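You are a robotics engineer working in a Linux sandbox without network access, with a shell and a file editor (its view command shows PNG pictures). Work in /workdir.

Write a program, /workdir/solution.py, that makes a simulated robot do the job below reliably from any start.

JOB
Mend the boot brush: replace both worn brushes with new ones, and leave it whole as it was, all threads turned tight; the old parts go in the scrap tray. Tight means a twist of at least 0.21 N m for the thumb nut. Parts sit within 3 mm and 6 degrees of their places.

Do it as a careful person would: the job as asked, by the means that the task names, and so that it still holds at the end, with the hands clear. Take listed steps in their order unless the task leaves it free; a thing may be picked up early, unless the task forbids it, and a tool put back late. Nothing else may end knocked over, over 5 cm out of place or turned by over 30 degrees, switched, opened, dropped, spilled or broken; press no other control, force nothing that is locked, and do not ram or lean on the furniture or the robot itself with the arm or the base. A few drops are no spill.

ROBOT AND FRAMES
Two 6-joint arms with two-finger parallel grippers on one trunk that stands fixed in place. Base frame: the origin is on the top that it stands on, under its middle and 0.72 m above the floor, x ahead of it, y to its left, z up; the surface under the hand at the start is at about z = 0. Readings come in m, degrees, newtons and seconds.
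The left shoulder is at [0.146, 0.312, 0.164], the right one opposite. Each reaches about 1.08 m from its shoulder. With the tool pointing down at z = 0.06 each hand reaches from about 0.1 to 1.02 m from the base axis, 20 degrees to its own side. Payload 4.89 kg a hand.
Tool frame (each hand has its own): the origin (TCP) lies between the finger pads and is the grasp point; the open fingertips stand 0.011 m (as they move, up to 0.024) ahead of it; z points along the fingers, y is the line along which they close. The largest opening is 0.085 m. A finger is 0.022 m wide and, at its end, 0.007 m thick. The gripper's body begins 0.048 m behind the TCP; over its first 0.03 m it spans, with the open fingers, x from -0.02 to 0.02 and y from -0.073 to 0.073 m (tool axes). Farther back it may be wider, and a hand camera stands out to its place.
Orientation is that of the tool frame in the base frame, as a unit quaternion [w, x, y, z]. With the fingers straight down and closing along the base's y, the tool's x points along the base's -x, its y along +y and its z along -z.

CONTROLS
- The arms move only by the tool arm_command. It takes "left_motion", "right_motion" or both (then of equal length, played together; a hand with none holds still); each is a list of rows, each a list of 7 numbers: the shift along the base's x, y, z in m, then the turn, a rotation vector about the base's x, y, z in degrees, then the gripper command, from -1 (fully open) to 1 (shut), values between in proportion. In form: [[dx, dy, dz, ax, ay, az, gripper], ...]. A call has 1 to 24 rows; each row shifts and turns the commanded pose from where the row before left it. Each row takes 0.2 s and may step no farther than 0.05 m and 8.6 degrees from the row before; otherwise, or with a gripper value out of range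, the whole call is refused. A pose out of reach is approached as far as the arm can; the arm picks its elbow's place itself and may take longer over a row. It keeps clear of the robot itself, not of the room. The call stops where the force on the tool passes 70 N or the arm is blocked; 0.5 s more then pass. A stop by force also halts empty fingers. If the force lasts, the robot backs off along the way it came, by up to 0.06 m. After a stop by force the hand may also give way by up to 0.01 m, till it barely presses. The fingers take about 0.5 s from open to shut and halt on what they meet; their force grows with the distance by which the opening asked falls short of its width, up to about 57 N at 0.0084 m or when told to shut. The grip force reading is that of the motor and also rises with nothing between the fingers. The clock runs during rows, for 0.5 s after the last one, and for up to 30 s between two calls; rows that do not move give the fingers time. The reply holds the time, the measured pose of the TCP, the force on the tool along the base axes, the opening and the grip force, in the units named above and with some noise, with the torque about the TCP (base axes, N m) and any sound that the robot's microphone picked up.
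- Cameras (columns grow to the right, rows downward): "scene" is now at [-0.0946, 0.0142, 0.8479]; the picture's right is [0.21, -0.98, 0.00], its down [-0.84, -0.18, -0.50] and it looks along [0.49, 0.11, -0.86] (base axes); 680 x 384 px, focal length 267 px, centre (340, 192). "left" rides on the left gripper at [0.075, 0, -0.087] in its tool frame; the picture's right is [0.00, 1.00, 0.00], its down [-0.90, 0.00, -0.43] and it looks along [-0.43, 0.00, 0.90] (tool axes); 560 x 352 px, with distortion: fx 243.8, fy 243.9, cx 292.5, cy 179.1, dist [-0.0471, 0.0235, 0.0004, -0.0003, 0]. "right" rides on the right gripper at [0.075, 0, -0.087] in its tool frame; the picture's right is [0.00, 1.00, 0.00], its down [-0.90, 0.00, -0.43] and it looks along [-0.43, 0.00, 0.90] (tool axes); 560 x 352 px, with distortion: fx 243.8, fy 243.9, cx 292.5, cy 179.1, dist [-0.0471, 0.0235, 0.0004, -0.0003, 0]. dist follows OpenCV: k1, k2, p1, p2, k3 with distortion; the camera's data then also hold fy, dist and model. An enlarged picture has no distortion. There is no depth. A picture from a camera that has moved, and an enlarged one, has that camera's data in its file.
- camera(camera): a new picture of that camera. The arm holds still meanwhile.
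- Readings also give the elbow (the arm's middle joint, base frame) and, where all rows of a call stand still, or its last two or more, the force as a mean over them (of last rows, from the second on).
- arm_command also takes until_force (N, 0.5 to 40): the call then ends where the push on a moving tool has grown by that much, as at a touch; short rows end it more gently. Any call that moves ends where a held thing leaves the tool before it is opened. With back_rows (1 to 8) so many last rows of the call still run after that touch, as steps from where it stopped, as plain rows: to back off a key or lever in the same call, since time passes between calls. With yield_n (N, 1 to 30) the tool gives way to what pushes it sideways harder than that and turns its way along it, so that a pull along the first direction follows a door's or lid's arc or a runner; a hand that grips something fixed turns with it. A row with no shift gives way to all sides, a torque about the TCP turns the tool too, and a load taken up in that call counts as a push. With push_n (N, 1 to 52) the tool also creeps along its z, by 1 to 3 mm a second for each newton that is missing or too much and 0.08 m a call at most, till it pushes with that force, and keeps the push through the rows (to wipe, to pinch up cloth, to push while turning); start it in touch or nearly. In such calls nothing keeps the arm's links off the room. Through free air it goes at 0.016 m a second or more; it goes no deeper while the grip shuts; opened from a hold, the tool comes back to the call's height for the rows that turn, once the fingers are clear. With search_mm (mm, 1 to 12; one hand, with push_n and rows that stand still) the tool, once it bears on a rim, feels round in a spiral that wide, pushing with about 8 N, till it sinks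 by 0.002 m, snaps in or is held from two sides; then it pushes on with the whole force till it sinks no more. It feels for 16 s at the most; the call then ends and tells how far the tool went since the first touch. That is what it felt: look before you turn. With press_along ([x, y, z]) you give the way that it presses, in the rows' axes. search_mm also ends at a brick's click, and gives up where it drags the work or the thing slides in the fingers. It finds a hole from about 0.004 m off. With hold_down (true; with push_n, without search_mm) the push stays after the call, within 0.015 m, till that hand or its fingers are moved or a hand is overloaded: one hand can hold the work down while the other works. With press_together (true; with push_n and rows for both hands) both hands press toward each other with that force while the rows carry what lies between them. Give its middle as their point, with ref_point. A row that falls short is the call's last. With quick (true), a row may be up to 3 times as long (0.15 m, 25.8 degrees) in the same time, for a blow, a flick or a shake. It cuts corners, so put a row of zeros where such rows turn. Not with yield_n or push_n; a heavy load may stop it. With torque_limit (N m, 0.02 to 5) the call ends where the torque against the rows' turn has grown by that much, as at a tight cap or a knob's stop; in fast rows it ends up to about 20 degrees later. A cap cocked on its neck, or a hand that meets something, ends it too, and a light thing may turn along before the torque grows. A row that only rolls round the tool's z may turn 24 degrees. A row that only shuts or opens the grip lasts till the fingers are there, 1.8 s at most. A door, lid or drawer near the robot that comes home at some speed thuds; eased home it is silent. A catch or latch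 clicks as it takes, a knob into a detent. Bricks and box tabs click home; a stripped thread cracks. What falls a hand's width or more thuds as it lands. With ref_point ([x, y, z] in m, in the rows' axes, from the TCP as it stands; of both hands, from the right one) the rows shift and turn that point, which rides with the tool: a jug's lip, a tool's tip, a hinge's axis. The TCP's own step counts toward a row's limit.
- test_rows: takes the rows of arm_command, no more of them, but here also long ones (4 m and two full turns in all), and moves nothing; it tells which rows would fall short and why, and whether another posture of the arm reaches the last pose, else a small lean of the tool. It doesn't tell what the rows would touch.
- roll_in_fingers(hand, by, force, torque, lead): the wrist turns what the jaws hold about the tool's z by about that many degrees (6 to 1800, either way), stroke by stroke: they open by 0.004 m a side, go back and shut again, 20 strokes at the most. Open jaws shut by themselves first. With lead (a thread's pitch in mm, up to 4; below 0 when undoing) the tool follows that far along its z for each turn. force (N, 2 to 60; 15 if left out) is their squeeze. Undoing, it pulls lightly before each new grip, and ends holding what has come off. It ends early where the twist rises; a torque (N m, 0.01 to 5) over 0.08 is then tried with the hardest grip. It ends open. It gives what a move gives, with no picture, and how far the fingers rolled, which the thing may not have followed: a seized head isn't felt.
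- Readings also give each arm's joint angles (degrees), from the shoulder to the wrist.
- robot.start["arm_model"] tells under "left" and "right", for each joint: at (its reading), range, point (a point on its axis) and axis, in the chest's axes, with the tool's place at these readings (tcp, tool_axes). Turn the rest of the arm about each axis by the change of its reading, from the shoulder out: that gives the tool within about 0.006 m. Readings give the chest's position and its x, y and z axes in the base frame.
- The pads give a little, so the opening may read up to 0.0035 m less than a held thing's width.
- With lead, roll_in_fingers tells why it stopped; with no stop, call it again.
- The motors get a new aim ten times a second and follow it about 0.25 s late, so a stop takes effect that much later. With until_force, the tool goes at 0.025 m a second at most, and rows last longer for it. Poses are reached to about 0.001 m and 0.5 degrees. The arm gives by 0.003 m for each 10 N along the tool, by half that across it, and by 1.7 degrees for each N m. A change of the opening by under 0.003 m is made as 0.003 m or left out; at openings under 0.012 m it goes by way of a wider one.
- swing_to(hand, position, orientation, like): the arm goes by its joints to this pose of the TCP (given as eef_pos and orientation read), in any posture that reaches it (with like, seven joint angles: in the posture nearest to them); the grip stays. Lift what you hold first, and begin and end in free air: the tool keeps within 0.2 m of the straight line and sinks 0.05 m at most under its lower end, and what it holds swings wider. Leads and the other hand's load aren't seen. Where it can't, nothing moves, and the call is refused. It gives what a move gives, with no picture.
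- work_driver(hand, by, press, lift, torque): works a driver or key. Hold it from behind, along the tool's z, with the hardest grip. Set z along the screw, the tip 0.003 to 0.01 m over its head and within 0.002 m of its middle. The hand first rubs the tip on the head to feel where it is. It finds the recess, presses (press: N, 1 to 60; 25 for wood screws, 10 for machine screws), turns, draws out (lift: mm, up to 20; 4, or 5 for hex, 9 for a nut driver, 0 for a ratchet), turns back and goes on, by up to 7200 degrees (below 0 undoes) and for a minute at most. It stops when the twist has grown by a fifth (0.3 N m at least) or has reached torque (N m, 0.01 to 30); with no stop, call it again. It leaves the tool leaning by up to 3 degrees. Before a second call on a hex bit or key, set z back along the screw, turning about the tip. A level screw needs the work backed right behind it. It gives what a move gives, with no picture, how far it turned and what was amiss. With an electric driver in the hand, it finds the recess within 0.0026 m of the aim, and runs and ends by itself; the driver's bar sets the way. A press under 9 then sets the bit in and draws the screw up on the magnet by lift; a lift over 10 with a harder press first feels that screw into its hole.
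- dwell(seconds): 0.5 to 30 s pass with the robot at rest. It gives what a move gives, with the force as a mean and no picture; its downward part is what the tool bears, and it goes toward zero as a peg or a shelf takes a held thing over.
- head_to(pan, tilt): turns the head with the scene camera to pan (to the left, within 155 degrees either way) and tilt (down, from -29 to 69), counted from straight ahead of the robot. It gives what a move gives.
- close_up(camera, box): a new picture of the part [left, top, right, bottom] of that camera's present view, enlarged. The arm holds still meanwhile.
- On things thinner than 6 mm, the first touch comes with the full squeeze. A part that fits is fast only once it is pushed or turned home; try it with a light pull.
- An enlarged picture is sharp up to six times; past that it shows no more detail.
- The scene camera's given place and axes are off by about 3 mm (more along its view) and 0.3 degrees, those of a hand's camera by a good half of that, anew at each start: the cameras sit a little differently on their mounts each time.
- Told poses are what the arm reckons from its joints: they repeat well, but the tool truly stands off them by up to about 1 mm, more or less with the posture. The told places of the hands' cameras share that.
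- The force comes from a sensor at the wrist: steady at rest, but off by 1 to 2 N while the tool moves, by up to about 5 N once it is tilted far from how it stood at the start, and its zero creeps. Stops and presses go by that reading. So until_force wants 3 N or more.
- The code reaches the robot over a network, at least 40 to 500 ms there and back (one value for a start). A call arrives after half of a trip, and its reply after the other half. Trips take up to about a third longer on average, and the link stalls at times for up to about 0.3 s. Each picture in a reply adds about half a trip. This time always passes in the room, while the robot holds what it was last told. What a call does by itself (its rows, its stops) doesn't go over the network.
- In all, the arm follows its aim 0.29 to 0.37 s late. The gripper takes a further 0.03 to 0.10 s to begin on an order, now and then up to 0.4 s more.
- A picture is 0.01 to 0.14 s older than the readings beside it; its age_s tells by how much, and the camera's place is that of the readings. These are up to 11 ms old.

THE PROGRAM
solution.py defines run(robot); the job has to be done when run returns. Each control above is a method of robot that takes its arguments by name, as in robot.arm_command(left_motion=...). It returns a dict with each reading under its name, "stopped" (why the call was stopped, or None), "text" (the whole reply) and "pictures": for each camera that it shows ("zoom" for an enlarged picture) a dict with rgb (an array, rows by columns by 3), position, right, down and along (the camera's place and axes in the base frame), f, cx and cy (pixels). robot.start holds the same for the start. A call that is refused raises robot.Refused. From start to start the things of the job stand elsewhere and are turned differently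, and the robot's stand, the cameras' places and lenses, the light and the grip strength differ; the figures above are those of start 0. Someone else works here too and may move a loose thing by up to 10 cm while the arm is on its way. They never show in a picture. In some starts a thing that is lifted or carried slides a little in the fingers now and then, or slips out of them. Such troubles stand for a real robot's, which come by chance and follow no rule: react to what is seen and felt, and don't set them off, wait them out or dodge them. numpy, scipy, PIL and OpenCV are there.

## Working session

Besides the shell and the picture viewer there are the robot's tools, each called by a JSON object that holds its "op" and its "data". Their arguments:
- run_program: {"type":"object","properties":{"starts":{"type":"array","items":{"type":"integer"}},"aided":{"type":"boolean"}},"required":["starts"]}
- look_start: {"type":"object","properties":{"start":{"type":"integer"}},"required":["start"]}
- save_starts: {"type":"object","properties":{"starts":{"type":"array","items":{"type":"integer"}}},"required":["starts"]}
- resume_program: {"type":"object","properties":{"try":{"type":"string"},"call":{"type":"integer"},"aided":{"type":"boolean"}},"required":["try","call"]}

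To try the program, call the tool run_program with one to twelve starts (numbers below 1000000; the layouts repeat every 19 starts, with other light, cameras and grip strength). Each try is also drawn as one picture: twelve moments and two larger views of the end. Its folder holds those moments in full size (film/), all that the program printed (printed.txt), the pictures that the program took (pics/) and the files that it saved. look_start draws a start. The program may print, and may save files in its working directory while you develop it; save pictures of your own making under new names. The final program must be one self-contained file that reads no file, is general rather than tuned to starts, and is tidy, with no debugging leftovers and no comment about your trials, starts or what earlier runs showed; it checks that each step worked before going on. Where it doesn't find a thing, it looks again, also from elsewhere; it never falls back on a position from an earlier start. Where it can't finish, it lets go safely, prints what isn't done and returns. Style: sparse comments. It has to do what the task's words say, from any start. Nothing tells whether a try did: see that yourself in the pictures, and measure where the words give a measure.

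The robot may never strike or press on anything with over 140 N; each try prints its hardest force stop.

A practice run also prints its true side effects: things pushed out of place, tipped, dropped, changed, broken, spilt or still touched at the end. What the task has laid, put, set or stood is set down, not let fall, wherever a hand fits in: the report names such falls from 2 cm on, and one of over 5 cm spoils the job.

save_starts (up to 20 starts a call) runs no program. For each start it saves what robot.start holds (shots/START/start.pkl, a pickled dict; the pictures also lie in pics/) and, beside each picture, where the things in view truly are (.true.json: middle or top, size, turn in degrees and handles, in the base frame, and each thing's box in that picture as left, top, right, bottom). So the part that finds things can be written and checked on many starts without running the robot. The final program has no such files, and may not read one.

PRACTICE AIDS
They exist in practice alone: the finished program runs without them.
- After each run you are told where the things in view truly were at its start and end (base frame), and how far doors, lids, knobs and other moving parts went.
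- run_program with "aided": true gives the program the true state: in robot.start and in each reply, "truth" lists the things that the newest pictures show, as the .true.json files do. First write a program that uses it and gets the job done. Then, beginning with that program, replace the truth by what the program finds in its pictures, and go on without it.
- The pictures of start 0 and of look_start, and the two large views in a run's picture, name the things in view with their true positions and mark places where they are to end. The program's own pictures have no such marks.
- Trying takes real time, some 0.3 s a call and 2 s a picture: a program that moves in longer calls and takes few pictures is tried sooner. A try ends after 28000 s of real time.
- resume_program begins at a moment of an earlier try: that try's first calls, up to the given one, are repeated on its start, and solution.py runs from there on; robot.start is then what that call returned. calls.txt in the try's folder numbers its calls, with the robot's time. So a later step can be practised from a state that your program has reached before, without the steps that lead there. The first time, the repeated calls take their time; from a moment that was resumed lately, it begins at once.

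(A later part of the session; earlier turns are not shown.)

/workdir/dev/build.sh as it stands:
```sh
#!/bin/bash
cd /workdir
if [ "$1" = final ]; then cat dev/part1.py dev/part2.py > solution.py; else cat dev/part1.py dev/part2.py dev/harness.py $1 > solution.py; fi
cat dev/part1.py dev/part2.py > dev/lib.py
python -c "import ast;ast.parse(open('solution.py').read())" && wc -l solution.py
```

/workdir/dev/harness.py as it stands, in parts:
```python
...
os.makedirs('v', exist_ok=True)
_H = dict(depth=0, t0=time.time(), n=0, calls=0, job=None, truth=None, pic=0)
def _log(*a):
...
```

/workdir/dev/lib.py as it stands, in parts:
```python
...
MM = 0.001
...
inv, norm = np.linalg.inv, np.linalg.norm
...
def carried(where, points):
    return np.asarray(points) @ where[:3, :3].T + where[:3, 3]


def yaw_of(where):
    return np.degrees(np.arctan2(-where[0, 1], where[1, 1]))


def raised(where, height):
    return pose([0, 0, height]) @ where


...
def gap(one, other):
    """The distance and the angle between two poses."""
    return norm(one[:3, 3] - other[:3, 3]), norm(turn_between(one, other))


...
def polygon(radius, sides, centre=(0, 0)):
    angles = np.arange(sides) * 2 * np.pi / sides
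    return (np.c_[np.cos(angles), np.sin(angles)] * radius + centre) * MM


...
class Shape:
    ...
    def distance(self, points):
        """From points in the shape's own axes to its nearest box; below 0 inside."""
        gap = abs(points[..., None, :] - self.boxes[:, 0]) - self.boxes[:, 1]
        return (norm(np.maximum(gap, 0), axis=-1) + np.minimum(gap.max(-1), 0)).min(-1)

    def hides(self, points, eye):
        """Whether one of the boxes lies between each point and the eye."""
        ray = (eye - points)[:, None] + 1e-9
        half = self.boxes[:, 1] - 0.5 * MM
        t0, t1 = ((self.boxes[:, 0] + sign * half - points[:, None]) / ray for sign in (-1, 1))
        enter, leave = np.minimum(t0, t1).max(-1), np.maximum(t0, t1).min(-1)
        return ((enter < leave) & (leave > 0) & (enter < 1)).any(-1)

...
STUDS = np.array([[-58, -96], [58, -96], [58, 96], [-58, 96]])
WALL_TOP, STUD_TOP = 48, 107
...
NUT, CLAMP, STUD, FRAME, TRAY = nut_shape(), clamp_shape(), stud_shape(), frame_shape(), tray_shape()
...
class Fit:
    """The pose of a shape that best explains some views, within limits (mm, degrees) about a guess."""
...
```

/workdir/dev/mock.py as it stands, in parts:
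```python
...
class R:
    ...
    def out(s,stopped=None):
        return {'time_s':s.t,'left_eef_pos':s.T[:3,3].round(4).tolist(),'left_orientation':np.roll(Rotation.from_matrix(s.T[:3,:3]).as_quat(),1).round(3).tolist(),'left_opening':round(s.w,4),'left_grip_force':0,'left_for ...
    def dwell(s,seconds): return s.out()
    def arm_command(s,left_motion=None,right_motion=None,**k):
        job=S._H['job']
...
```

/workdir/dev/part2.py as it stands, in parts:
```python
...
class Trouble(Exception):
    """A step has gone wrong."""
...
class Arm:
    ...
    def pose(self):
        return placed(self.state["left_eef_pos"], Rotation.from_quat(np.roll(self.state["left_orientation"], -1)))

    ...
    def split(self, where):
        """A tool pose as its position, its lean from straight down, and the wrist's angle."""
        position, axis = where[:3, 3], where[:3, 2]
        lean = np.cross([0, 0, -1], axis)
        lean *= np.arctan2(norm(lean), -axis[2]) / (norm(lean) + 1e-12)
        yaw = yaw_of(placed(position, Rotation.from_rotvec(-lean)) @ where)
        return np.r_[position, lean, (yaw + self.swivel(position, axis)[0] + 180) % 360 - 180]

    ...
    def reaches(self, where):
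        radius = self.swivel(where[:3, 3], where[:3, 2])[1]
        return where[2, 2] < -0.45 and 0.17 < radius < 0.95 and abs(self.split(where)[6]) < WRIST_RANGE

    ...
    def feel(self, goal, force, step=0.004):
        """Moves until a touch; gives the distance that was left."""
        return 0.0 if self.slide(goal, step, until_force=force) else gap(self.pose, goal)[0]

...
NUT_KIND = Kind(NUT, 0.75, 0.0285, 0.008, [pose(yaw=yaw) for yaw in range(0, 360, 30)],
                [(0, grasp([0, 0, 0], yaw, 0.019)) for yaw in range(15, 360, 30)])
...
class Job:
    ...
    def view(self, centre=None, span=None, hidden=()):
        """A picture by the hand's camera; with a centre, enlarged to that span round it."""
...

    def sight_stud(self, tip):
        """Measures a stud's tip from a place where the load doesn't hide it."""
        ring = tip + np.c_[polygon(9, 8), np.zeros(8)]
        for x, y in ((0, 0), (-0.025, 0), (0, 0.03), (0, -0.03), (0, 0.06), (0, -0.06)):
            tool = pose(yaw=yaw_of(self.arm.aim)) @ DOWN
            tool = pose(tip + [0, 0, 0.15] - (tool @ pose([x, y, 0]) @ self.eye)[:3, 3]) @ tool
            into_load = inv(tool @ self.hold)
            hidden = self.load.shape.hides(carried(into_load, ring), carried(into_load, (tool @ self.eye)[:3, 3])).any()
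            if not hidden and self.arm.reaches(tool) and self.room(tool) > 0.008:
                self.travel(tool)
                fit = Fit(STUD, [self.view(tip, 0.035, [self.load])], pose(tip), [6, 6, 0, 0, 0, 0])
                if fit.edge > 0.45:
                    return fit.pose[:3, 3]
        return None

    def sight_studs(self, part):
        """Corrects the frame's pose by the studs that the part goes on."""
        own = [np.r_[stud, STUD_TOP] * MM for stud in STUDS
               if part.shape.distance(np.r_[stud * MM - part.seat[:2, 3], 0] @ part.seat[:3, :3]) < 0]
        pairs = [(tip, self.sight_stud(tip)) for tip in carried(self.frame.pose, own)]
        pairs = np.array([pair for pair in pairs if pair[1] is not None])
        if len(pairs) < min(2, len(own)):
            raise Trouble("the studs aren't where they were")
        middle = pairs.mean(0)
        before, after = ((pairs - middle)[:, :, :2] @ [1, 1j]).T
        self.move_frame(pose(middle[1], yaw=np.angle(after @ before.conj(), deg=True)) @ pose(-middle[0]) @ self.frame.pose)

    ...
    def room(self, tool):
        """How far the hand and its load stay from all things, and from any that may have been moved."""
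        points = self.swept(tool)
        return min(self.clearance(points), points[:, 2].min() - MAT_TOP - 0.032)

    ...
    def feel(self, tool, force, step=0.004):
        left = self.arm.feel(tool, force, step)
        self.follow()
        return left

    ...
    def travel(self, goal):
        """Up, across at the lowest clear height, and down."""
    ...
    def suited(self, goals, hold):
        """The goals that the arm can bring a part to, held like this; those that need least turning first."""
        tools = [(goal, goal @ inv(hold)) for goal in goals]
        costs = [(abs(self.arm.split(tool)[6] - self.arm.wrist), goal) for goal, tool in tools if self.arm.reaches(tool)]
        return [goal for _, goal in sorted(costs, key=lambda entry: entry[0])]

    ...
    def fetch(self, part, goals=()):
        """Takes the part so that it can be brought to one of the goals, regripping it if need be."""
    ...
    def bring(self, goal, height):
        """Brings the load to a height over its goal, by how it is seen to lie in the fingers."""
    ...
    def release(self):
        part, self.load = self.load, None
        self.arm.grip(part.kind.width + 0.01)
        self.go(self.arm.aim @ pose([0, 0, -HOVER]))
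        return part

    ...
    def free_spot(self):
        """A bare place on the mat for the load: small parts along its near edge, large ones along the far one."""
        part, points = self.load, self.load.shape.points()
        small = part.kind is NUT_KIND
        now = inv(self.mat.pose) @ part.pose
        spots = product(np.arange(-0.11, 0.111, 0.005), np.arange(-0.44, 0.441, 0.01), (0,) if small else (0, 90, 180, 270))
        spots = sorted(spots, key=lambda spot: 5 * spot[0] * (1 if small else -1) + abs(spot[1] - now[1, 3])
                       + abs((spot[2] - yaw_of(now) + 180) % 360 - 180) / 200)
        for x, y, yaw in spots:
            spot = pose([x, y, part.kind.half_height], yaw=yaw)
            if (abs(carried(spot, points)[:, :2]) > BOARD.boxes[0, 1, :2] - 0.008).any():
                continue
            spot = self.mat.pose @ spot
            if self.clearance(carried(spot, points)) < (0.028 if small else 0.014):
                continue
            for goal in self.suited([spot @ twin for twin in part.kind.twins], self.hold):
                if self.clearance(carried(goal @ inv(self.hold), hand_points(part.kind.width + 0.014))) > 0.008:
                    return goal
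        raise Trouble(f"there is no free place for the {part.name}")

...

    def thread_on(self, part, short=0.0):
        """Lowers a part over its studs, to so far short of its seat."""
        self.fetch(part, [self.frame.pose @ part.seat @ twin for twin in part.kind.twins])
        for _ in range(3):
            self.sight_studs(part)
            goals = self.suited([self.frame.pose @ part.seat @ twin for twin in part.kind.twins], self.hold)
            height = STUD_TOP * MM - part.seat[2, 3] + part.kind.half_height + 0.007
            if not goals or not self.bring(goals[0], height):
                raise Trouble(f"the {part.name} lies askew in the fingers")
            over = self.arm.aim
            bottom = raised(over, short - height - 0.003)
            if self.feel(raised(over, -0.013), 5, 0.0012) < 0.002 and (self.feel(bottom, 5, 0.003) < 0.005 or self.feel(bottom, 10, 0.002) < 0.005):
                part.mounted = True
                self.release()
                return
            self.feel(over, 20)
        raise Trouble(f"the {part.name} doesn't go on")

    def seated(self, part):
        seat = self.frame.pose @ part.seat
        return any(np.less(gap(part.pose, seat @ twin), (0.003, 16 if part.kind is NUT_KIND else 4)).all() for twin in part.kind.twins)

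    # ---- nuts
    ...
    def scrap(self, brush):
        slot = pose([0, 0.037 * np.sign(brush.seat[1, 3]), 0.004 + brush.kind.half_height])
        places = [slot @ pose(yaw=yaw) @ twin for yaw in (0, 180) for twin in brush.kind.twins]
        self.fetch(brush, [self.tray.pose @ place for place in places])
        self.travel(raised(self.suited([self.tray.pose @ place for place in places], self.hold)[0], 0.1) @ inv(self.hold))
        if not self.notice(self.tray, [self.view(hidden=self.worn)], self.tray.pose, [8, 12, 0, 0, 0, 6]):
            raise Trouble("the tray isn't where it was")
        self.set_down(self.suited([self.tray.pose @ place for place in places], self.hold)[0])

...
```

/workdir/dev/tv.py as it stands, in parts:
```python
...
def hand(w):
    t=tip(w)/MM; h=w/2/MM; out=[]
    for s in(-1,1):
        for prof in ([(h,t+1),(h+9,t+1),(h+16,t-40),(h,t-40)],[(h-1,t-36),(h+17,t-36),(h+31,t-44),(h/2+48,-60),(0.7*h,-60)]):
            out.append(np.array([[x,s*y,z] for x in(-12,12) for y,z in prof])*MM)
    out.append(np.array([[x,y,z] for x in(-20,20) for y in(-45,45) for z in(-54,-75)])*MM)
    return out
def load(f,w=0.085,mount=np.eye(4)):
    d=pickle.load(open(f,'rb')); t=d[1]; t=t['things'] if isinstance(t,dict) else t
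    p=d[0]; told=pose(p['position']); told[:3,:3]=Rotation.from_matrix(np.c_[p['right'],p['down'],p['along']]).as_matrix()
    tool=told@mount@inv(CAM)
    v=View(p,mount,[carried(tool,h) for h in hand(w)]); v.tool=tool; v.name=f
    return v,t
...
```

```bash
cd /workdir && sed -i "s|^_H = dict(depth=0|os.makedirs('v', exist_ok=True)\n_H = dict(depth=0|" dev/harness.py && dev/build.sh && python dev/mock.py 0; grep -v '  > ' /tmp/mock/log.txt | cut -c1-170 | head -120; wc -l dev/part1.py dev/part2.py
```

```text
1213 solution.py
Trying again: the new brush doesn't lie on its seat.
Trying again: the new brush doesn't lie on its seat.
Trying again: the new brush doesn't lie on its seat.
Giving up: the new brush doesn't lie on its seat. Not done: fit the new brushes, put the clamp back, screw on the thumb nuts, tighten the thumb nuts.
0 sim 669.2000000000061 cpu 6.089220285415649 calls 285
[   0.0|    0|c2] find_parts
[   0.0|    0|c2]  survey
[   0.0|    0|c2]   overview 0
[   0.0|    0|c2]    travel [410.6 399.2 396.1][ 0. 15.  0.]v
[   6.6|    0|c5]    travel [ 410.6 -120.8  396.1][ 0. 15.  0.]v
[  11.6|    0|c7]   find_layout .
[  11.6|    0|c7]   find_new_brushes .
[  11.6|    0|c7]  calibrate
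[  11.6|    0|c7]   travel [372.1  78.2 161. ][  0.   -0.  -30.8]v
[  16.0|    0|c9]   travel [378.7 167.4 161. ][  0.   -0.  -30.8]v
[  18.8|    0|c11]   travel [296.9  29.9 161. ][  0.   -0.  -30.8]v
[  22.0|    0|c13]   travel [312. 114. 161.][  0.   -0.  -30.8]v
[  24.8|    0|c15]   travel [312. 114. 161.][ 0.  -0.  99.2]v
[  30.4|    0|c17]   travel [267.7 168.2 161. ][  0.   -0.  129.2]v
[  33.4|    0|c19]   travel [312. 114. 161.][   0.    -0.  -160.8]v
[  42.8|    0|c21] take_off thumb nut#5
[  42.8|    0|c21]  unscrew thumb nut#5
[  42.8|    0|c21]   approach thumb nut#5
[  44.0|    0|c22]    travel [312. 114. 175.][  0.   0. 165.]v
[  48.4|    0|c25]    observe thumb nut#5
[  48.4|    0|c25]   close_on thumb nut#5 [312. 114. 130.][  0.   0. 165.]v
[ 104.8|    0|c41]   lift thumb nut#5
[ 106.6|    0|c42]  fetch thumb nut#5
[ 106.6|    0|c42]  set_aside
[ 106.6|    0|c42]   free_spot
[ 106.6|    1|c42]   set_down [260.  45.  17.][  0.   0. 150.]
[ 106.6|    1|c42]    bring [260.  45.  17.][  0.   0. 150.] 0.03
[ 106.6|    1|c42]     travel [260.  45.  86.][  0.   0. 105.]v
[ 111.2|    1|c45]     check_hold
[ 112.4|    1|c46]     check_hold
[ 115.8|    1|c47]    release
[ 118.4|    1|c49]    observe thumb nut#5
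[ 118.4|    1|c49] take_off thumb nut#6
[ 118.4|    1|c49]  unscrew thumb nut#6
[ 118.4|    1|c49]   approach thumb nut#6
[ 119.6|    1|c50]    travel [428. 114. 175.][   0.    0. -165.]v
[ 131.4|    1|c54]    observe thumb nut#6
[ 131.4|    1|c54]   close_on thumb nut#6 [428. 114. 130.][   0.    0. -165.]v
[ 187.6|    1|c70]   lift thumb nut#6
[ 189.4|    1|c71]  fetch thumb nut#6
[ 189.4|    1|c71]  set_aside
[ 189.4|    1|c71]   free_spot
[ 189.4|    1|c71]   set_down [260. -25.  17.][  0.   0. 120.]
[ 189.4|    1|c71]    bring [260. -25.  17.][  0.   0. 120.] 0.03
[ 189.4|    1|c71]     travel [260. -25.  86.][  0.   0. 105.]v
[ 194.2|    1|c74]     check_hold
[ 195.4|    1|c75]     check_hold
[ 198.8|    1|c76]    release
[ 201.4|    1|c78]    observe thumb nut#6
[ 201.4|    1|c78] take_off thumb nut#7
[ 201.4|    1|c78]  unscrew thumb nut#7
[ 201.4|    1|c78]   approach thumb nut#7
[ 202.6|    1|c79]    travel [428. 306. 175.][  0.   0. -15.]v
[ 209.8|    1|c82]    observe thumb nut#7
[ 209.8|    1|c82]   close_on thumb nut#7 [428. 306. 130.][  0.   0. -15.]v
[ 264.8|    1|c98]   lift thumb nut#7
[ 266.6|    1|c99]  fetch thumb nut#7
[ 266.6|    1|c99]  set_aside
[ 266.6|    1|c99]   free_spot
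[ 266.6|    1|c99]   set_down [260. 485.  17.][ 0.  0. 90.]
[ 266.6|    1|c99]    bring [260. 485.  17.][ 0.  0. 90.] 0.03
[ 266.6|    1|c99]     travel [260. 485.  86.][  -0.    -0.  -134.9]v
[ 272.4|    1|c102]     check_hold
[ 273.6|    1|c103]     check_hold
[ 277.0|    1|c104]    release
[ 279.6|    1|c106]    observe thumb nut#7
[ 279.6|    1|c106] take_off thumb nut#8
[ 279.6|    1|c106]  unscrew thumb nut#8
[ 279.6|    1|c106]   approach thumb nut#8
[ 280.8|    1|c107]    travel [312. 306. 175.][  0.   0. -15.]v
[ 291.8|    2|c111]    observe thumb nut#8
[ 291.8|    2|c111]   close_on thumb nut#8 [312. 306. 130.][  0.   0. -15.]v
[ 346.8|    2|c127]   lift thumb nut#8
[ 348.6|    2|c128]  fetch thumb nut#8
[ 348.6|    2|c128]  set_aside
[ 348.6|    2|c128]   free_spot
[ 348.6|    2|c128]   set_down [260. -95.  17.][  0.   0. -30.]
[ 348.6|    2|c128]    bring [260. -95.  17.][  0.   0. -30.] 0.03
[ 348.6|    2|c128]     travel [260. -95.  86.][  0.    0.  105.1]v
[ 354.8|    2|c131]     check_hold
[ 356.0|    2|c132]     check_hold
[ 359.4|    2|c133]    release
[ 362.0|    2|c135]    observe thumb nut#8
[ 362.0|    2|c135] take_off clamp#0
[ 362.0|    2|c135]  fetch clamp#0
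[ 362.0|    2|c135]   approach clamp#0 .
[ 363.2|    2|c136]    travel [393. 114. 160.][  0.  -0. 180.]v
[ 374.2|    2|c139]    observe clamp#0
[ 374.2|    2|c139]   close_on clamp#0 [393. 114. 115.][  0.  -0. 180.]v
[ 379.4|    2|c142]   lift clamp#0
[ 382.2|    2|c143]  set_aside
[ 382.2|    2|c143]   free_spot
[ 382.2|    3|c143]   set_down [395. -35.  15.][0. 0. 0.]
[ 382.2|    3|c143]    bring [395. -35.  15.][0. 0. 0.] 0.03
[ 382.2|    3|c143]     travel [ 418. -131.   83.][  0.   0. 180.]v
[ 387.2|    3|c146]     check_hold
[ 388.4|    3|c147]     check_hold
[ 391.8|    3|c148]    release
[ 394.4|    3|c150]    observe clamp#0
[ 394.4|    3|c150] scrap worn brush#1
[ 394.4|    3|c150]  fetch worn brush#1 .
[ 394.4|    3|c150]   approach worn brush#1 .
[ 395.6|    3|c151]    travel [370. 128. 132.][  0.  -0. 180.]v
[ 399.4|    3|c153]    observe worn brush#1
[ 399.4|    3|c153]   close_on worn brush#1 [370. 128.  87.][  0.  -0. 180.]v
[ 404.6|    3|c156]   lift worn brush#1
[ 409.0|    3|c157]  travel [ 370. -307.  143.][  0.   0. 180.]v
[ 414.6|    3|c160]  set_down [ 370. -307.   30.][0. 0. 0.]
[ 414.6|    3|c160]   bring [ 370. -307.   30.][0. 0. 0.] 0.03
[ 414.6|    3|c160]    travel [ 370. -307.   93.][  0.   0. 180.]v
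[ 416.0|    3|c161]    check_hold
[ 417.2|    3|c162]    check_hold
[ 420.6|    3|c163]   release
[ 423.2|    3|c165]   observe worn brush#1
[ 423.2|    3|c165] scrap worn brush#2
[ 423.2|    3|c165]  fetch worn brush#2 .
[ 423.2|    3|c165]   approach worn brush#2 .
[ 424.4|    3|c166]    travel [370. 292. 132.][ 0. -0. -0.]v
[ 434.8|    3|c170]    observe worn brush#2
[ 434.8|    3|c170]   close_on worn brush#2 [370. 292.  87.][ 0. -0. -0.]v
  446 dev/part1.py
  686 dev/part2.py
 1132 total
```

```bash
cd /workdir && python - <<'E'
s=open('dev/part2.py').read()
old=s[s.index("        now = inv(self.mat.pose) @ part.pose\n"):s.index("        for x, y, yaw in spots:")]
new='''        middle = (inv(self.mat.pose) @ (self.frame.pose + self.tray.pose))[1, 3] / 2
        now = yaw_of(inv(self.mat.pose) @ part.pose)
        spots = product(np.arange(-0.11, 0.111, 0.005), np.arange(-0.44, 0.441, 0.01), (0,) if small else (0, 90, 180, 270))
        spots = sorted(spots, key=lambda spot: 5 * spot[0] * (1 if small else -1) + abs(spot[1] - middle)
                       + abs((spot[2] - now + 180) % 360 - 180) / 200)
'''
s=s.replace(old,new)
open('dev/part2.py','w').write(s)
m=open('dev/mock.py').read()
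m=m.replace("""        return s.out()
class V""","""        if 'until_force' in k and job.load and left_motion[0][2]<-.00125:
            s.T[2,3]+=.003; return s.out('touch')
        return s.out()
class V""")
open('dev/mock.py','w').write(m)
E
dev/build.sh && for s in 0 3 5 13 14; do python dev/mock.py $s; done; grep -v '  > ' /tmp/mock/log.txt | cut -c1-170 | grep -A75 -m1 put_on; grep set_down /tmp/mock/log.txt
```

```text
1214 solution.py
The boot brush is mended.
0 sim 1120.2000000000714 cpu 8.30441427230835 calls 453
The boot brush is mended.
3 sim 1128.800000000072 cpu 8.44166874885559 calls 454
The boot brush is mended.
5 sim 1129.0000000000716 cpu 8.895681619644165 calls 456
The boot brush is mended.
13 sim 1112.00000000007 cpu 8.695684432983398 calls 452
The boot brush is mended.
14 sim 1107.2000000000696 cpu 7.947265863418579 calls 451
[ 456.0|    3|c181] put_on new brush#3
[ 456.0|    3|c181]  thread_on new brush#3
[ 456.0|    3|c181]   fetch new brush#3 .
[ 456.0|    3|c181]    approach new brush#3 .
[ 457.2|    3|c182]     travel [367. 539.  84.][ 0.  0. 14.]v
[ 464.6|    3|c185]     observe new brush#3
[ 464.6|    3|c185]    close_on new brush#3 [367. 539.  39.][ 0.  0. 14.]v
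[ 469.8|    3|c188]    lift new brush#3
[ 471.6|    3|c189]   sight_studs new brush#3
[ 471.6|    3|c189]    sight_stud [312. 114. 116.]
[ 471.6|    3|c189]     travel [399.6  75.5 178.6][ 0.  0. 14.]v
[ 478.0|    3|c192]    sight_stud [428. 114. 116.]
[ 478.0|    3|c192]     travel [486.6 191.9 178.6][ 0. -0. 14.]v
[ 479.8|    3|c193]   bring [370. 128.  74.][0. 0. 0.] 0.066
[ 479.8|    3|c193]    travel [370. 128. 173.][-0. -0.  0.]v
[ 482.8|    3|c195]    check_hold
[ 484.0|    3|c196]    check_hold
[ 492.0|    3|c198]   release
[ 494.6|    3|c200]  observe new brush#3
[ 494.6|    3|c200] put_on new brush#4
[ 494.6|    3|c200]  thread_on new brush#4
[ 494.6|    3|c200]   fetch new brush#4 .
[ 494.6|    3|c200]    approach new brush#4 .
[ 495.8|    3|c201]     travel [451. 408.  84.][ 0. -0.  7.]v
[ 501.0|    3|c204]     observe new brush#4
[ 501.0|    3|c204]    close_on new brush#4 [451. 408.  39.][ 0. -0.  7.]v
[ 506.2|    3|c207]    lift new brush#4
[ 508.0|    3|c208]   sight_studs new brush#4
[ 508.0|    3|c208]    sight_stud [428. 306. 116.]
[ 508.0|    3|c208]     travel [495.7 376.2 178.6][ 0. -0.  7.]v
[ 511.2|    3|c210]    sight_stud [312. 306. 116.]
[ 511.2|    3|c210]     travel [379.7 376.2 178.6][ 0. -0.  7.]v
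[ 512.8|    3|c211]   bring [370. 292.  74.][  0.   0. 180.] 0.066
[ 512.8|    3|c211]    travel [370. 292. 173.][ 0.  0. -0.]v
[ 515.6|    3|c213]    check_hold
[ 516.8|    3|c214]    check_hold
[ 524.8|    3|c216]   release
[ 527.4|    3|c218]  observe new brush#4
[ 527.4|    3|c218] put_on clamp#0
[ 527.4|    3|c218]  thread_on clamp#0
[ 527.4|    3|c218]   fetch clamp#0 .
[ 527.4|    3|c218]    approach clamp#0 .
[ 528.6|    3|c219]     travel [ 418. -131.   77.][  0.  -0. 180.]v
[ 538.8|    3|c223]     observe clamp#0
[ 538.8|    3|c223]    close_on clamp#0 [ 418. -131.   32.][  0.  -0. 180.]v
[ 544.0|    3|c226]    lift clamp#0
[ 545.8|    3|c227]   sight_studs clamp#0
[ 545.8|    3|c227]    sight_stud [312. 114. 116.]
[ 545.8|    3|c227]     travel [236.3 142.6 178.6][  0.  -0. 180.]v
[ 550.4|    3|c229]    sight_stud [428. 114. 116.]
[ 550.4|    3|c229]     travel [352.3 142.6 178.6][   0.   -0. -180.]v
[ 552.0|    3|c230]    sight_stud [428. 306. 116.]
[ 552.0|    3|c230]     travel [352.3 364.6 178.6][   0.   -0. -180.]v
[ 566.8|    5|c234]    sight_stud [312. 306. 116.]
[ 566.8|    5|c234]     travel [236.3 334.6 178.6][  0.  -0. 180.]v
[ 568.4|    5|c235]   bring [370. 210.  97.][0. 0. 0.] 0.032
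[ 568.4|    5|c235]    travel [393. 114. 167.][  0.   0. 180.]v
[ 583.2|    5|c239]    check_hold
[ 584.4|    5|c240]    check_hold
[ 590.2|    5|c242]   release
[ 592.8|    5|c244]  observe clamp#0
[ 592.8|    5|c244] screw_on thumb nut#5
[ 592.8|    5|c244]  thread_on thumb nut#5 0.0075
[ 592.8|    5|c244]   fetch thumb nut#5 .
[ 592.8|    5|c244]    approach thumb nut#5 .
[ 594.0|    5|c245]     travel [260. -35.  80.][  0.   0. 165.]v
[ 597.6|    5|c247]     observe thumb nut#5
[ 597.6|    5|c247]    close_on thumb nut#5 [260. -35.  35.][  0.   0. 165.]v
[ 602.8|    5|c250]    lift thumb nut#5
[ 604.6|    5|c251]   sight_studs thumb nut#5
[ 604.6|    5|c251]    sight_stud [312. 114. 116.]
[ 604.6|    5|c251]     travel [238.5 132.2 178.6][  0.  -0. 165.]v
[ 609.6|    5|c254]   bring [312. 114. 111.][  0.   0. 150.] 0.02
[ 609.6|    5|c254]    travel [312. 114. 170.][  0.  -0. 165.]v
[ 612.2|    5|c256]    check_hold
[ 613.4|    5|c257]    check_hold
[ 107.0|    0|c42]   set_down [260. -35.  17.][  0.   0. 150.]
[ 189.6|    1|c71]   set_down [260.  35.  17.][  0.   0. 120.]
[ 266.6|    1|c99]   set_down [ 260. -105.   17.][  0.   0. -30.]
[ 345.4|    2|c127]   set_down [315. -65.  17.][  0.   0. -30.]
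[ 379.0|    2|c142]   set_down [395. -35.  15.][0. 0. 0.]
[ 411.4|    2|c159]  set_down [ 370. -307.   30.][0. 0. 0.]
[ 447.4|    3|c176]  set_down [ 370. -233.   30.][  0.   0. 180.]
```

```bash
cd /workdir && python - <<'E'
s=open('dev/part2.py').read()
a=s.index("    def sight_stud(self, tip):"); b=s.index("        middle = pairs.mean(0)")
s=s[:a]+'''    def sight_stud(self, tip, working):
        """Measures a stud's tip from beside the working pose, where the load doesn't hide it."""
        ring = tip + np.c_[polygon(9, 8), np.zeros(8)]
        for x, y in ((0, 0), (-0.025, 0), (0, 0.03), (0, -0.03), (0, 0.06), (0, -0.06), (0.04, 0.06), (0.04, -0.06)):
            tool = pose(tip + [0, 0, 0.15] - (working @ pose([x, y, 0]) @ self.eye)[:3, 3]) @ working
            into_load = inv(tool @ self.hold)
            hidden = self.load.shape.hides(carried(into_load, ring), carried(into_load, (tool @ self.eye)[:3, 3])).any()
            near = self.arm.reaches(tool) and abs(self.arm.split(tool)[6] - self.arm.split(working)[6]) < 90
            if near and not hidden and self.room(tool) > 0.008:
                self.travel(tool)
                fit = Fit(STUD, [self.view(tip, 0.035, [self.load])], pose(tip), [6, 6, 0, 0, 0, 0])
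                if fit.edge > 0.45:
                    return fit.pose[:3, 3]
        raise Trouble("a stud isn't where it was")

    def sight_studs(self, goal):
        """Corrects the frame's pose by the one or two studs that the load goes on nearest to the hand."""
        working = goal @ inv(self.hold)
        tips = [tip for tip in carried(self.frame.pose, np.c_[STUDS, [STUD_TOP] * 4] * MM)
                if self.load.shape.distance(carried(inv(goal), tip) * [1, 1, 0]) < 0]
        tips = sorted(tips, key=lambda tip: norm(tip - working[:3, 3]))[:2]
        pairs = np.array([(tip, self.sight_stud(tip, working)) for tip in tips])
'''+s[b:]
a=s.index("    def thread_on(self"); b=s.index("    def seated(self")
s=s[:a]+'''    def seats(self, part):
        return [self.frame.pose @ part.seat @ twin for twin in part.kind.twins]

    def nearest(self, goals):
        goals = self.suited(goals, self.hold)
        if not goals:
            raise Trouble(f"the {self.load.name} can't be turned the right way")
        return goals[0]

    def thread_on(self, part, short=0.0):
        """Lowers a part over its studs, to so far short of its seat."""
        self.fetch(part, self.seats(part))
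        height = STUD_TOP * MM - part.seat[2, 3] + part.kind.half_height + 0.007
        for _ in range(3):
            self.sight_studs(self.nearest(self.seats(part)))
            if not self.bring(self.nearest(self.seats(part)), height):
                raise Trouble(f"the {part.name} lies askew in the fingers")
            over = self.arm.aim
            bottom = raised(over, short - height - 0.003)
            entered = self.feel(raised(over, -0.0105), 5, 0.0012) < 0.002
            if entered and any(self.feel(bottom, force, 0.002) < 0.005 for force in (5, 10)):
                part.mounted = True
                self.release()
                return
            self.feel(over, 20)
        raise Trouble(f"the {part.name} doesn't go on")

'''+s[b:]
s=s.replace('''        seat = self.frame.pose @ part.seat
        return any(np.less(gap(part.pose, seat @ twin), (0.003, 16 if part.kind is NUT_KIND else 4)).all() for twin in part.kind.twins)
''','''        return any(np.less(gap(part.pose, seat), (0.003, 4)).all() for seat in self.seats(part))
''')
s=s.replace("self.suited([self.tray.pose @ place for place in places], self.hold)[0]","self.nearest([self.tray.pose @ place for place in places])")
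s=s.replace('''        middle = (inv(self.mat.pose) @ (self.frame.pose + self.tray.pose))[1, 3] / 2
''','''        frame, tray = ((inv(self.mat.pose) @ thing.pose)[1, 3] for thing in (self.frame, self.tray))
        wanted = tray if small else (frame + tray) / 2
''').replace("abs(spot[1] - middle)","abs(spot[1] - wanted)").replace("np.arange(-0.44, 0.441, 0.01)","np.arange(-0.44, 0.441, 0.005)").replace("(0.028 if small else 0.014)","(0.022 if small else 0.014)")
open('dev/part2.py','w').write(s)
E
dev/build.sh && for s in 0 1 2 3 4 5 6 7 8 9 10 11 12 13 14 15 16 17 18; do python dev/mock.py $s | tr '\n' ' '; echo; done; grep set_down /tmp/mock/log.txt
```

```text
1222 solution.py
The boot brush is mended. 0 sim 1104.4000000000678 cpu 9.37703561782837 calls 451 
The boot brush is mended. 1 sim 1091.0000000000657 cpu 7.968562364578247 calls 448 
The boot brush is mended. 2 sim 1107.0000000000682 cpu 8.124148607254028 calls 451 
The boot brush is mended. 3 sim 1099.000000000067 cpu 7.778190612792969 calls 446 
The boot brush is mended. 4 sim 1105.2000000000683 cpu 8.95363998413086 calls 448 
The boot brush is mended. 5 sim 1100.0000000000668 cpu 8.154395341873169 calls 451 
The boot brush is mended. 6 sim 1094.2000000000662 cpu 7.828700304031372 calls 448 
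The boot brush is mended. 7 sim 1098.2000000000664 cpu 7.464560031890869 calls 449 
The boot brush is mended. 8 sim 1101.2000000000676 cpu 8.910794734954834 calls 449 
The boot brush is mended. 9 sim 1091.600000000066 cpu 8.17958402633667 calls 450 
The boot brush is mended. 10 sim 1111.4000000000694 cpu 8.806434392929077 calls 451 
The boot brush is mended. 11 sim 1093.4000000000663 cpu 8.064488649368286 calls 450 
The boot brush is mended. 12 sim 1094.2000000000667 cpu 7.977517604827881 calls 448 
The boot brush is mended. 13 sim 1091.4000000000658 cpu 8.240837097167969 calls 449 
The boot brush is mended. 14 sim 1092.8000000000663 cpu 7.669485092163086 calls 449 
The boot brush is mended. 15 sim 1102.4000000000674 cpu 8.025127410888672 calls 451 
The boot brush is mended. 16 sim 1133.8000000000716 cpu 9.644888639450073 calls 464 
The boot brush is mended. 17 sim 1103.8000000000677 cpu 7.8137366771698 calls 451 
The boot brush is mended. 18 sim 1102.8000000000675 cpu 8.832842826843262 calls 451 
[ 106.4|    1|c42]   set_down [ 260. -140.   17.][  0.   0. 150.]
[ 189.6|    1|c71]   set_down [260. -80.  17.][  0.   0. 120.]
[ 267.0|    2|c99]   set_down [260. -20.  17.][  0.   0. -30.]
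[ 345.2|    2|c127]   set_down [260.  40.  17.][  0.   0. -30.]
[ 378.2|    3|c142]   set_down [395. -35.  15.][0. 0. 0.]
[ 410.6|    3|c159]  set_down [ 370. -307.   30.][0. 0. 0.]
[ 446.6|    3|c176]  set_down [ 370. -233.   30.][  0.   0. 180.]
```

{"op": "run_program", "data": {"starts": [0,5,13,16], "aided": true}}

```text
start 0: the program ran to its end; ended at 17 s after 9 calls; force stops 0; side effects: none; picture: runs/011_start0/film.png
truly, at the start (base frame, m): boot brush frame middle [0.37, 0.21, 0.063], turned -90.0 degrees; new brush middle [0.324, 0.549, 0.026], turned 46.0 degrees; new brush middle [0.37, 0.418, 0.026], turned -90.0 degrees; clamp frame middle [0.377, 0.21, 0.097], turned -90.0 degrees; thumb nut middle [0.312, 0.306, 0.111], turned -90.0 degrees; thumb nut middle [0.428, 0.306, 0.111], turned -90.0 degrees; thumb nut middle [0.312, 0.114, 0.111], turned -90.0 degrees; thumb nut middle [0.428, 0.114, 0.111], turned -90.0 degrees; worn brush middle [0.37, 0.292, 0.074], turned -90.0 degrees; worn brush middle [0.37, 0.128, 0.074], turned 90.0 degrees; scrub scrap top [0.37, -0.27, 0.013], turned -90.0 degrees; boot brush leaflet middle [0.652, 0.071, 0.133], turned -90.0 degrees; entrance door lever middle [0.767, -0.241, 0.36], turned to -0.0 degrees (shut 0.0, open 35.0); repair work board middle [0.37, 0.095, 0.005], turned -90.0 degrees
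truly, at the end (base frame, m): boot brush frame middle [0.37, 0.21, 0.063], turned -90.0 degrees; new brush middle [0.324, 0.549, 0.026], turned 46.0 degrees; new brush middle [0.37, 0.418, 0.026], turned -90.0 degrees; clamp frame middle [0.377, 0.21, 0.097], turned -90.0 degrees; thumb nut middle [0.312, 0.306, 0.111], turned -90.0 degrees; thumb nut middle [0.428, 0.306, 0.111], turned -90.0 degrees; thumb nut middle [0.312, 0.114, 0.111], turned -90.0 degrees; thumb nut middle [0.428, 0.114, 0.111], turned -90.0 degrees; worn brush middle [0.37, 0.292, 0.074], turned -90.0 degrees; worn brush middle [0.37, 0.128, 0.074], turned 90.0 degrees; scrub scrap top [0.37, -0.27, 0.013], turned -90.0 degrees; entrance door lever middle [0.767, -0.241, 0.36], turned to -0.0 degrees (shut 0.0, open 35.0); scrap tray middle [0.37, -0.27, 0.022], turned -90.0 degrees; boot brush leaflet middle [0.652, 0.071, 0.133], turned -90.0 degrees; yellow avalanche beacon mode dial middle [0.588, -0.75, 0.156], turned to 0.0 degrees (shut 0.0, open 120.0); repair work board middle [0.37, 0.095, 0.005], turned -90.0 degrees
truly, parts that move: entrance door lever turns from 0 (shut) to 35 (open) degrees: -0 at the start, -0 to -0 on the way, -0 at the end; yellow avalanche beacon mode dial turns from 0 (shut) to 120 (open) degrees: 0 at the start, 0 to 0 on the way, 0 at the end
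in mend
    self.attempt(*step)
    ~~~~~~~~~~~~^^^^^^^
  File "solution.py", line 1217, in _attempt
    return _at(s, step, *parts)
  File "solution.py", line 1104, in attempt
    return step(*parts)
  File "solution.py", line 1165, in g
    try: return f(self, *a, **k)
                ~^^^^^^^^^^^^^^^
  File "solution.py", line 1050, in find_parts
    self.survey()
    ~~~~~~~~~~~^^
  File "solution.py", line 1165, in g
    try: return f(self, *a, **k)
                ~^^^^^^^^^^^^^^^
  File "solution.py", line 732, in survey
    if self.find_layout(views) and (self.new[1].pose is not None or self.find_new_brushes(views)):
       ~~~~~~~~~~~~~~~~^^^^^^^
  File "solution.py", line 1165, in g
    try: return f(self, *a, **k)
                ~^^^^^^^^^^^^^^^
  File "solution.py", line 711, in find_layout
    fit = Fit(self.assembly(), views, guess, limits, seeds=30000)
  File "solution.py", line 1206, in _fit_init
    pickle.dump(dict(name=name, shape=shape if name == 'frame' else None, views=[(v.id, v.masks) for v in views], guess=guess, limits=limits, pivot=pivot, seeds=seeds, pose=s.pose, value=s.value), open(f"v/fit{_H['n']:03d}.pkl", 'wb'))
    ~~~~~~~~~~~^^^^^^^^^^^^^^^^^^^^^^^^^^^^^^^^^^^^^^^^^^^^^^^^^^^^^^^^^^^^^^^^^^^^^^^^^^^^^^^^^^^^^^^^^^^^^^^^^^^^^^^^^^^^^^^^^^^^^^^^^^^^^^^^^^^^^^^^^^^^^^^^^^^^^^^^^^^^^^^^^^^^^^^^^^^^^^^^^^^^^^^^^^^^^^^^^^^^^^^^^^^^^^^^^^^^^^^^^^^^
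_pickle.PicklingError: Can't pickle <class '<run_path>.Shape'>: import of module '<run_path>' failed

start 5: the program ran to its end; ended at 16 s after 10 calls; force stops 0; side effects: none; picture: runs/011_start5/film.png
truly, at the start (base frame, m): boot brush frame middle [0.37, 0.21, 0.063], turned -90.0 degrees; new brush middle [0.298, 0.528, 0.026], turned -85.0 degrees; new brush middle [0.37, 0.418, 0.026], turned -90.0 degrees; clamp frame middle [0.377, 0.21, 0.097], turned -90.0 degrees; thumb nut middle [0.312, 0.306, 0.111], turned -90.0 degrees; thumb nut middle [0.428, 0.306, 0.111], turned -90.0 degrees; thumb nut middle [0.312, 0.114, 0.111], turned -90.0 degrees; thumb nut middle [0.428, 0.114, 0.111], turned -90.0 degrees; worn brush middle [0.37, 0.292, 0.074], turned -90.0 degrees; worn brush middle [0.37, 0.128, 0.074], turned 90.0 degrees; scrub scrap top [0.37, -0.27, 0.013], turned -90.0 degrees; boot brush leaflet middle [0.653, 0.106, 0.133], turned -91.0 degrees; repair work board middle [0.37, 0.095, 0.005], turned -90.0 degrees; scrap tray middle [0.37, -0.27, 0.022], turned -90.0 degrees
truly, at the end (base frame, m): boot brush frame middle [0.37, 0.21, 0.063], turned -90.0 degrees; new brush middle [0.298, 0.528, 0.026], turned -85.0 degrees; new brush middle [0.37, 0.418, 0.026], turned -90.0 degrees; clamp frame middle [0.377, 0.21, 0.097], turned -90.0 degrees; thumb nut middle [0.312, 0.306, 0.111], turned -90.0 degrees; thumb nut middle [0.428, 0.306, 0.111], turned -90.0 degrees; thumb nut middle [0.312, 0.114, 0.111], turned -90.0 degrees; thumb nut middle [0.428, 0.114, 0.111], turned -90.0 degrees; worn brush middle [0.37, 0.292, 0.074], turned -90.0 degrees; worn brush middle [0.37, 0.128, 0.074], turned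 90.0 degrees; scrub scrap top [0.37, -0.27, 0.013], turned -90.0 degrees; entrance door lever middle [0.767, -0.241, 0.36], turned to -0.0 degrees (shut 0.0, open 35.0); scrap tray middle [0.37, -0.27, 0.022], turned -90.0 degrees; yellow avalanche beacon mode dial middle [0.588, -0.75, 0.156], turned to 0.0 degrees (shut 0.0, open 120.0); repair work board middle [0.37, 0.095, 0.005], turned -90.0 degrees
truly, parts that move: entrance door lever turns from 0 (shut) to 35 (open) degrees: -0 at the start, -0 to -0 on the way, -0 at the end; yellow avalanche beacon mode dial turns from 0 (shut) to 120 (open) degrees: 0 at the start, 0 to 0 on the way, 0 at the end
in mend
    self.attempt(*step)
    ~~~~~~~~~~~~^^^^^^^
  File "solution.py", line 1217, in _attempt
    return _at(s, step, *parts)
  File "solution.py", line 1104, in attempt
    return step(*parts)
  File "solution.py", line 1165, in g
    try: return f(self, *a, **k)
                ~^^^^^^^^^^^^^^^
  File "solution.py", line 1050, in find_parts
    self.survey()
    ~~~~~~~~~~~^^
  File "solution.py", line 1165, in g
    try: return f(self, *a, **k)
                ~^^^^^^^^^^^^^^^
  File "solution.py", line 732, in survey
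    if self.find_layout(views) and (self.new[1].pose is not None or self.find_new_brushes(views)):
       ~~~~~~~~~~~~~~~~^^^^^^^
  File "solution.py", line 1165, in g
    try: return f(self, *a, **k)
                ~^^^^^^^^^^^^^^^
  File "solution.py", line 711, in find_layout
    fit = Fit(self.assembly(), views, guess, limits, seeds=30000)
  File "solution.py", line 1206, in _fit_init
    pickle.dump(dict(name=name, shape=shape if name == 'frame' else None, views=[(v.id, v.masks) for v in views], guess=guess, limits=limits, pivot=pivot, seeds=seeds, pose=s.pose, value=s.value), open(f"v/fit{_H['n']:03d}.pkl", 'wb'))
    ~~~~~~~~~~~^^^^^^^^^^^^^^^^^^^^^^^^^^^^^^^^^^^^^^^^^^^^^^^^^^^^^^^^^^^^^^^^^^^^^^^^^^^^^^^^^^^^^^^^^^^^^^^^^^^^^^^^^^^^^^^^^^^^^^^^^^^^^^^^^^^^^^^^^^^^^^^^^^^^^^^^^^^^^^^^^^^^^^^^^^^^^^^^^^^^^^^^^^^^^^^^^^^^^^^^^^^^^^^^^^^^^^^^^^^^
_pickle.PicklingError: Can't pickle <class '<run_path>.Shape'>: import of module '<run_path>' failed

start 13: the program ran to its end; ended at 14 s after 9 calls; force stops 0; side effects: none; picture: runs/011_start13/film.png
truly, at the start (base frame, m): boot brush frame middle [0.37, 0.21, 0.063], turned -90.0 degrees; new brush middle [0.407, 0.574, 0.025], turned 150.0 degrees; new brush middle [0.399, 0.408, 0.026], turned -85.0 degrees; clamp frame middle [0.377, 0.21, 0.097], turned -90.0 degrees; thumb nut middle [0.312, 0.306, 0.111], turned -90.0 degrees; thumb nut middle [0.428, 0.306, 0.111], turned -90.0 degrees; thumb nut middle [0.312, 0.114, 0.111], turned -90.0 degrees; thumb nut middle [0.428, 0.114, 0.111], turned -90.0 degrees; worn brush middle [0.37, 0.292, 0.074], turned -90.0 degrees; worn brush middle [0.37, 0.128, 0.074], turned 90.0 degrees; scrub scrap top [0.37, -0.27, 0.013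], turned -90.0 degrees; boot brush leaflet middle [0.65, 0.095, 0.133], turned -90.0 degrees; repair work board middle [0.37, 0.095, 0.005], turned -90.0 degrees; entrance door lever middle [0.767, -0.241, 0.36], turned to -0.0 degrees (shut 0.0, open 35.0); scrap tray middle [0.37, -0.27, 0.022], turned -90.0 degrees; hall light switch middle [0.837, 0.73, 0.43], turned to 16.0 degrees (shut 0.0, open 16.0)
truly, at the end (base frame, m): boot brush frame middle [0.37, 0.21, 0.063], turned -90.0 degrees; new brush middle [0.399, 0.408, 0.026], turned -85.0 degrees; clamp frame middle [0.377, 0.21, 0.097], turned -90.0 degrees; thumb nut middle [0.312, 0.306, 0.111], turned -90.0 degrees; thumb nut middle [0.428, 0.306, 0.111], turned -90.0 degrees; thumb nut middle [0.312, 0.114, 0.111], turned -90.0 degrees; thumb nut middle [0.428, 0.114, 0.111], turned -90.0 degrees; worn brush middle [0.37, 0.292, 0.074], turned -90.0 degrees; worn brush middle [0.37, 0.128, 0.074], turned 90.0 degrees; scrub scrap top [0.37, -0.27, 0.013], turned -90.0 degrees; entrance door lever middle [0.767, -0.241, 0.36], turned to -0.0 degrees (shut 0.0, open 35.0); scrap tray middle [0.37, -0.27, 0.022], turned -90.0 degrees; boot brush leaflet middle [0.65, 0.095, 0.133], turned -90.0 degrees; yellow avalanche beacon mode dial middle [0.588, -0.75, 0.156], turned to 0.0 degrees (shut 0.0, open 120.0); repair work board middle [0.37, 0.095, 0.005], turned -90.0 degrees
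truly, parts that move: entrance door lever turns from 0 (shut) to 35 (open) degrees: -0 at the start, -0 to -0 on the way, -0 at the end; hall light switch turns from 0 (shut) to 16 (open) degrees: 16 at the start, 16 to 16 on the way, 16 at the end; yellow avalanche beacon mode dial turns from 0 (shut) to 120 (open) degrees: 0 at the start, 0 to 0 on the way, 0 at the end
in mend
    self.attempt(*step)
    ~~~~~~~~~~~~^^^^^^^
  File "solution.py", line 1217, in _attempt
    return _at(s, step, *parts)
  File "solution.py", line 1104, in attempt
    return step(*parts)
  File "solution.py", line 1165, in g
    try: return f(self, *a, **k)
                ~^^^^^^^^^^^^^^^
  File "solution.py", line 1050, in find_parts
    self.survey()
    ~~~~~~~~~~~^^
  File "solution.py", line 1165, in g
    try: return f(self, *a, **k)
                ~^^^^^^^^^^^^^^^
  File "solution.py", line 732, in survey
    if self.find_layout(views) and (self.new[1].pose is not None or self.find_new_brushes(views)):
       ~~~~~~~~~~~~~~~~^^^^^^^
  File "solution.py", line 1165, in g
    try: return f(self, *a, **k)
                ~^^^^^^^^^^^^^^^
  File "solution.py", line 711, in find_layout
    fit = Fit(self.assembly(), views, guess, limits, seeds=30000)
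  File "solution.py", line 1206, in _fit_init
    pickle.dump(dict(name=name, shape=shape if name == 'frame' else None, views=[(v.id, v.masks) for v in views], guess=guess, limits=limits, pivot=pivot, seeds=seeds, pose=s.pose, value=s.value), open(f"v/fit{_H['n']:03d}.pkl", 'wb'))
    ~~~~~~~~~~~^^^^^^^^^^^^^^^^^^^^^^^^^^^^^^^^^^^^^^^^^^^^^^^^^^^^^^^^^^^^^^^^^^^^^^^^^^^^^^^^^^^^^^^^^^^^^^^^^^^^^^^^^^^^^^^^^^^^^^^^^^^^^^^^^^^^^^^^^^^^^^^^^^^^^^^^^^^^^^^^^^^^^^^^^^^^^^^^^^^^^^^^^^^^^^^^^^^^^^^^^^^^^^^^^^^^^^^^^^^^
_pickle.PicklingError: Can't pickle <class '<run_path>.Shape'>: import of module '<run_path>' failed

start 16: the program ran to its end; ended at 15 s after 10 calls; force stops 0; side effects: none; picture: runs/011_start16/film.png
truly, at the start (base frame, m): boot brush frame middle [0.37, 0.21, 0.063], turned -90.0 degrees; new brush middle [0.327, 0.577, 0.025], turned -130.0 degrees; new brush middle [0.481, 0.413, 0.026], turned -70.0 degrees; clamp frame middle [0.377, 0.21, 0.097], turned -90.0 degrees; thumb nut middle [0.312, 0.306, 0.111], turned -90.0 degrees; thumb nut middle [0.428, 0.306, 0.111], turned -90.0 degrees; thumb nut middle [0.312, 0.114, 0.111], turned -90.0 degrees; thumb nut middle [0.428, 0.114, 0.111], turned -90.0 degrees; worn brush middle [0.37, 0.292, 0.074], turned -90.0 degrees; worn brush middle [0.37, 0.128, 0.074], turned 90.0 degrees; scrub scrap top [0.37, -0.27, 0.013], turned -90.0 degrees; boot brush leaflet middle [0.65, 0.095, 0.133], turned -90.0 degrees; entrance door lever middle [0.767, -0.241, 0.36], turned to -0.0 degrees (shut 0.0, open 35.0); repair work board middle [0.37, 0.095, 0.005], turned -90.0 degrees; scrap tray middle [0.37, -0.27, 0.022], turned -90.0 degrees; welcome tray middle [0.64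, -0.335, 0.014], turned 0.0 degrees
truly, at the end (base frame, m): boot brush frame middle [0.37, 0.21, 0.063], turned -90.0 degrees; new brush middle [0.327, 0.577, 0.025], turned -130.0 degrees; new brush middle [0.481, 0.413, 0.026], turned -70.0 degrees; clamp frame middle [0.377, 0.21, 0.097], turned -90.0 degrees; thumb nut middle [0.312, 0.306, 0.111], turned -90.0 degrees; thumb nut middle [0.428, 0.306, 0.111], turned -90.0 degrees; thumb nut middle [0.312, 0.114, 0.111], turned -90.0 degrees; thumb nut middle [0.428, 0.114, 0.111], turned -90.0 degrees; worn brush middle [0.37, 0.292, 0.074], turned -90.0 degrees; worn brush middle [0.37, 0.128, 0.074], turned 90.0 degrees; scrub scrap top [0.37, -0.27, 0.013], turned -90.0 degrees; entrance door lever middle [0.767, -0.241, 0.36], turned to -0.0 degrees (shut 0.0, open 35.0); scrap tray middle [0.37, -0.27, 0.022], turned -90.0 degrees; boot brush leaflet middle [0.65, 0.095, 0.133], turned -90.0 degrees; yellow avalanche beacon mode dial middle [0.588, -0.75, 0.156], turned to 0.0 degrees (shut 0.0, open 120.0); repair work board middle [0.37, 0.095, 0.005], turned -90.0 degrees
truly, parts that move: entrance door lever turns from 0 (shut) to 35 (open) degrees: -0 at the start, -0 to -0 on the way, -0 at the end; yellow avalanche beacon mode dial turns from 0 (shut) to 120 (open) degrees: 0 at the start, 0 to 0 on the way, 0 at the end
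in mend
    self.attempt(*step)
    ~~~~~~~~~~~~^^^^^^^
  File "solution.py", line 1217, in _attempt
    return _at(s, step, *parts)
  File "solution.py", line 1104, in attempt
    return step(*parts)
  File "solution.py", line 1165, in g
    try: return f(self, *a, **k)
                ~^^^^^^^^^^^^^^^
  File "solution.py", line 1050, in find_parts
    self.survey()
    ~~~~~~~~~~~^^
  File "solution.py", line 1165, in g
    try: return f(self, *a, **k)
                ~^^^^^^^^^^^^^^^
  File "solution.py", line 732, in survey
    if self.find_layout(views) and (self.new[1].pose is not None or self.find_new_brushes(views)):
       ~~~~~~~~~~~~~~~~^^^^^^^
  File "solution.py", line 1165, in g
    try: return f(self, *a, **k)
                ~^^^^^^^^^^^^^^^
  File "solution.py", line 711, in find_layout
    fit = Fit(self.assembly(), views, guess, limits, seeds=30000)
  File "solution.py", line 1206, in _fit_init
    pickle.dump(dict(name=name, shape=shape if name == 'frame' else None, views=[(v.id, v.masks) for v in views], guess=guess, limits=limits, pivot=pivot, seeds=seeds, pose=s.pose, value=s.value), open(f"v/fit{_H['n']:03d}.pkl", 'wb'))
    ~~~~~~~~~~~^^^^^^^^^^^^^^^^^^^^^^^^^^^^^^^^^^^^^^^^^^^^^^^^^^^^^^^^^^^^^^^^^^^^^^^^^^^^^^^^^^^^^^^^^^^^^^^^^^^^^^^^^^^^^^^^^^^^^^^^^^^^^^^^^^^^^^^^^^^^^^^^^^^^^^^^^^^^^^^^^^^^^^^^^^^^^^^^^^^^^^^^^^^^^^^^^^^^^^^^^^^^^^^^^^^^^^^^^^^^
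_pickle.PicklingError: Can't pickle <class '<run_path>.Shape'>: import of module '<run_path>' failed
```

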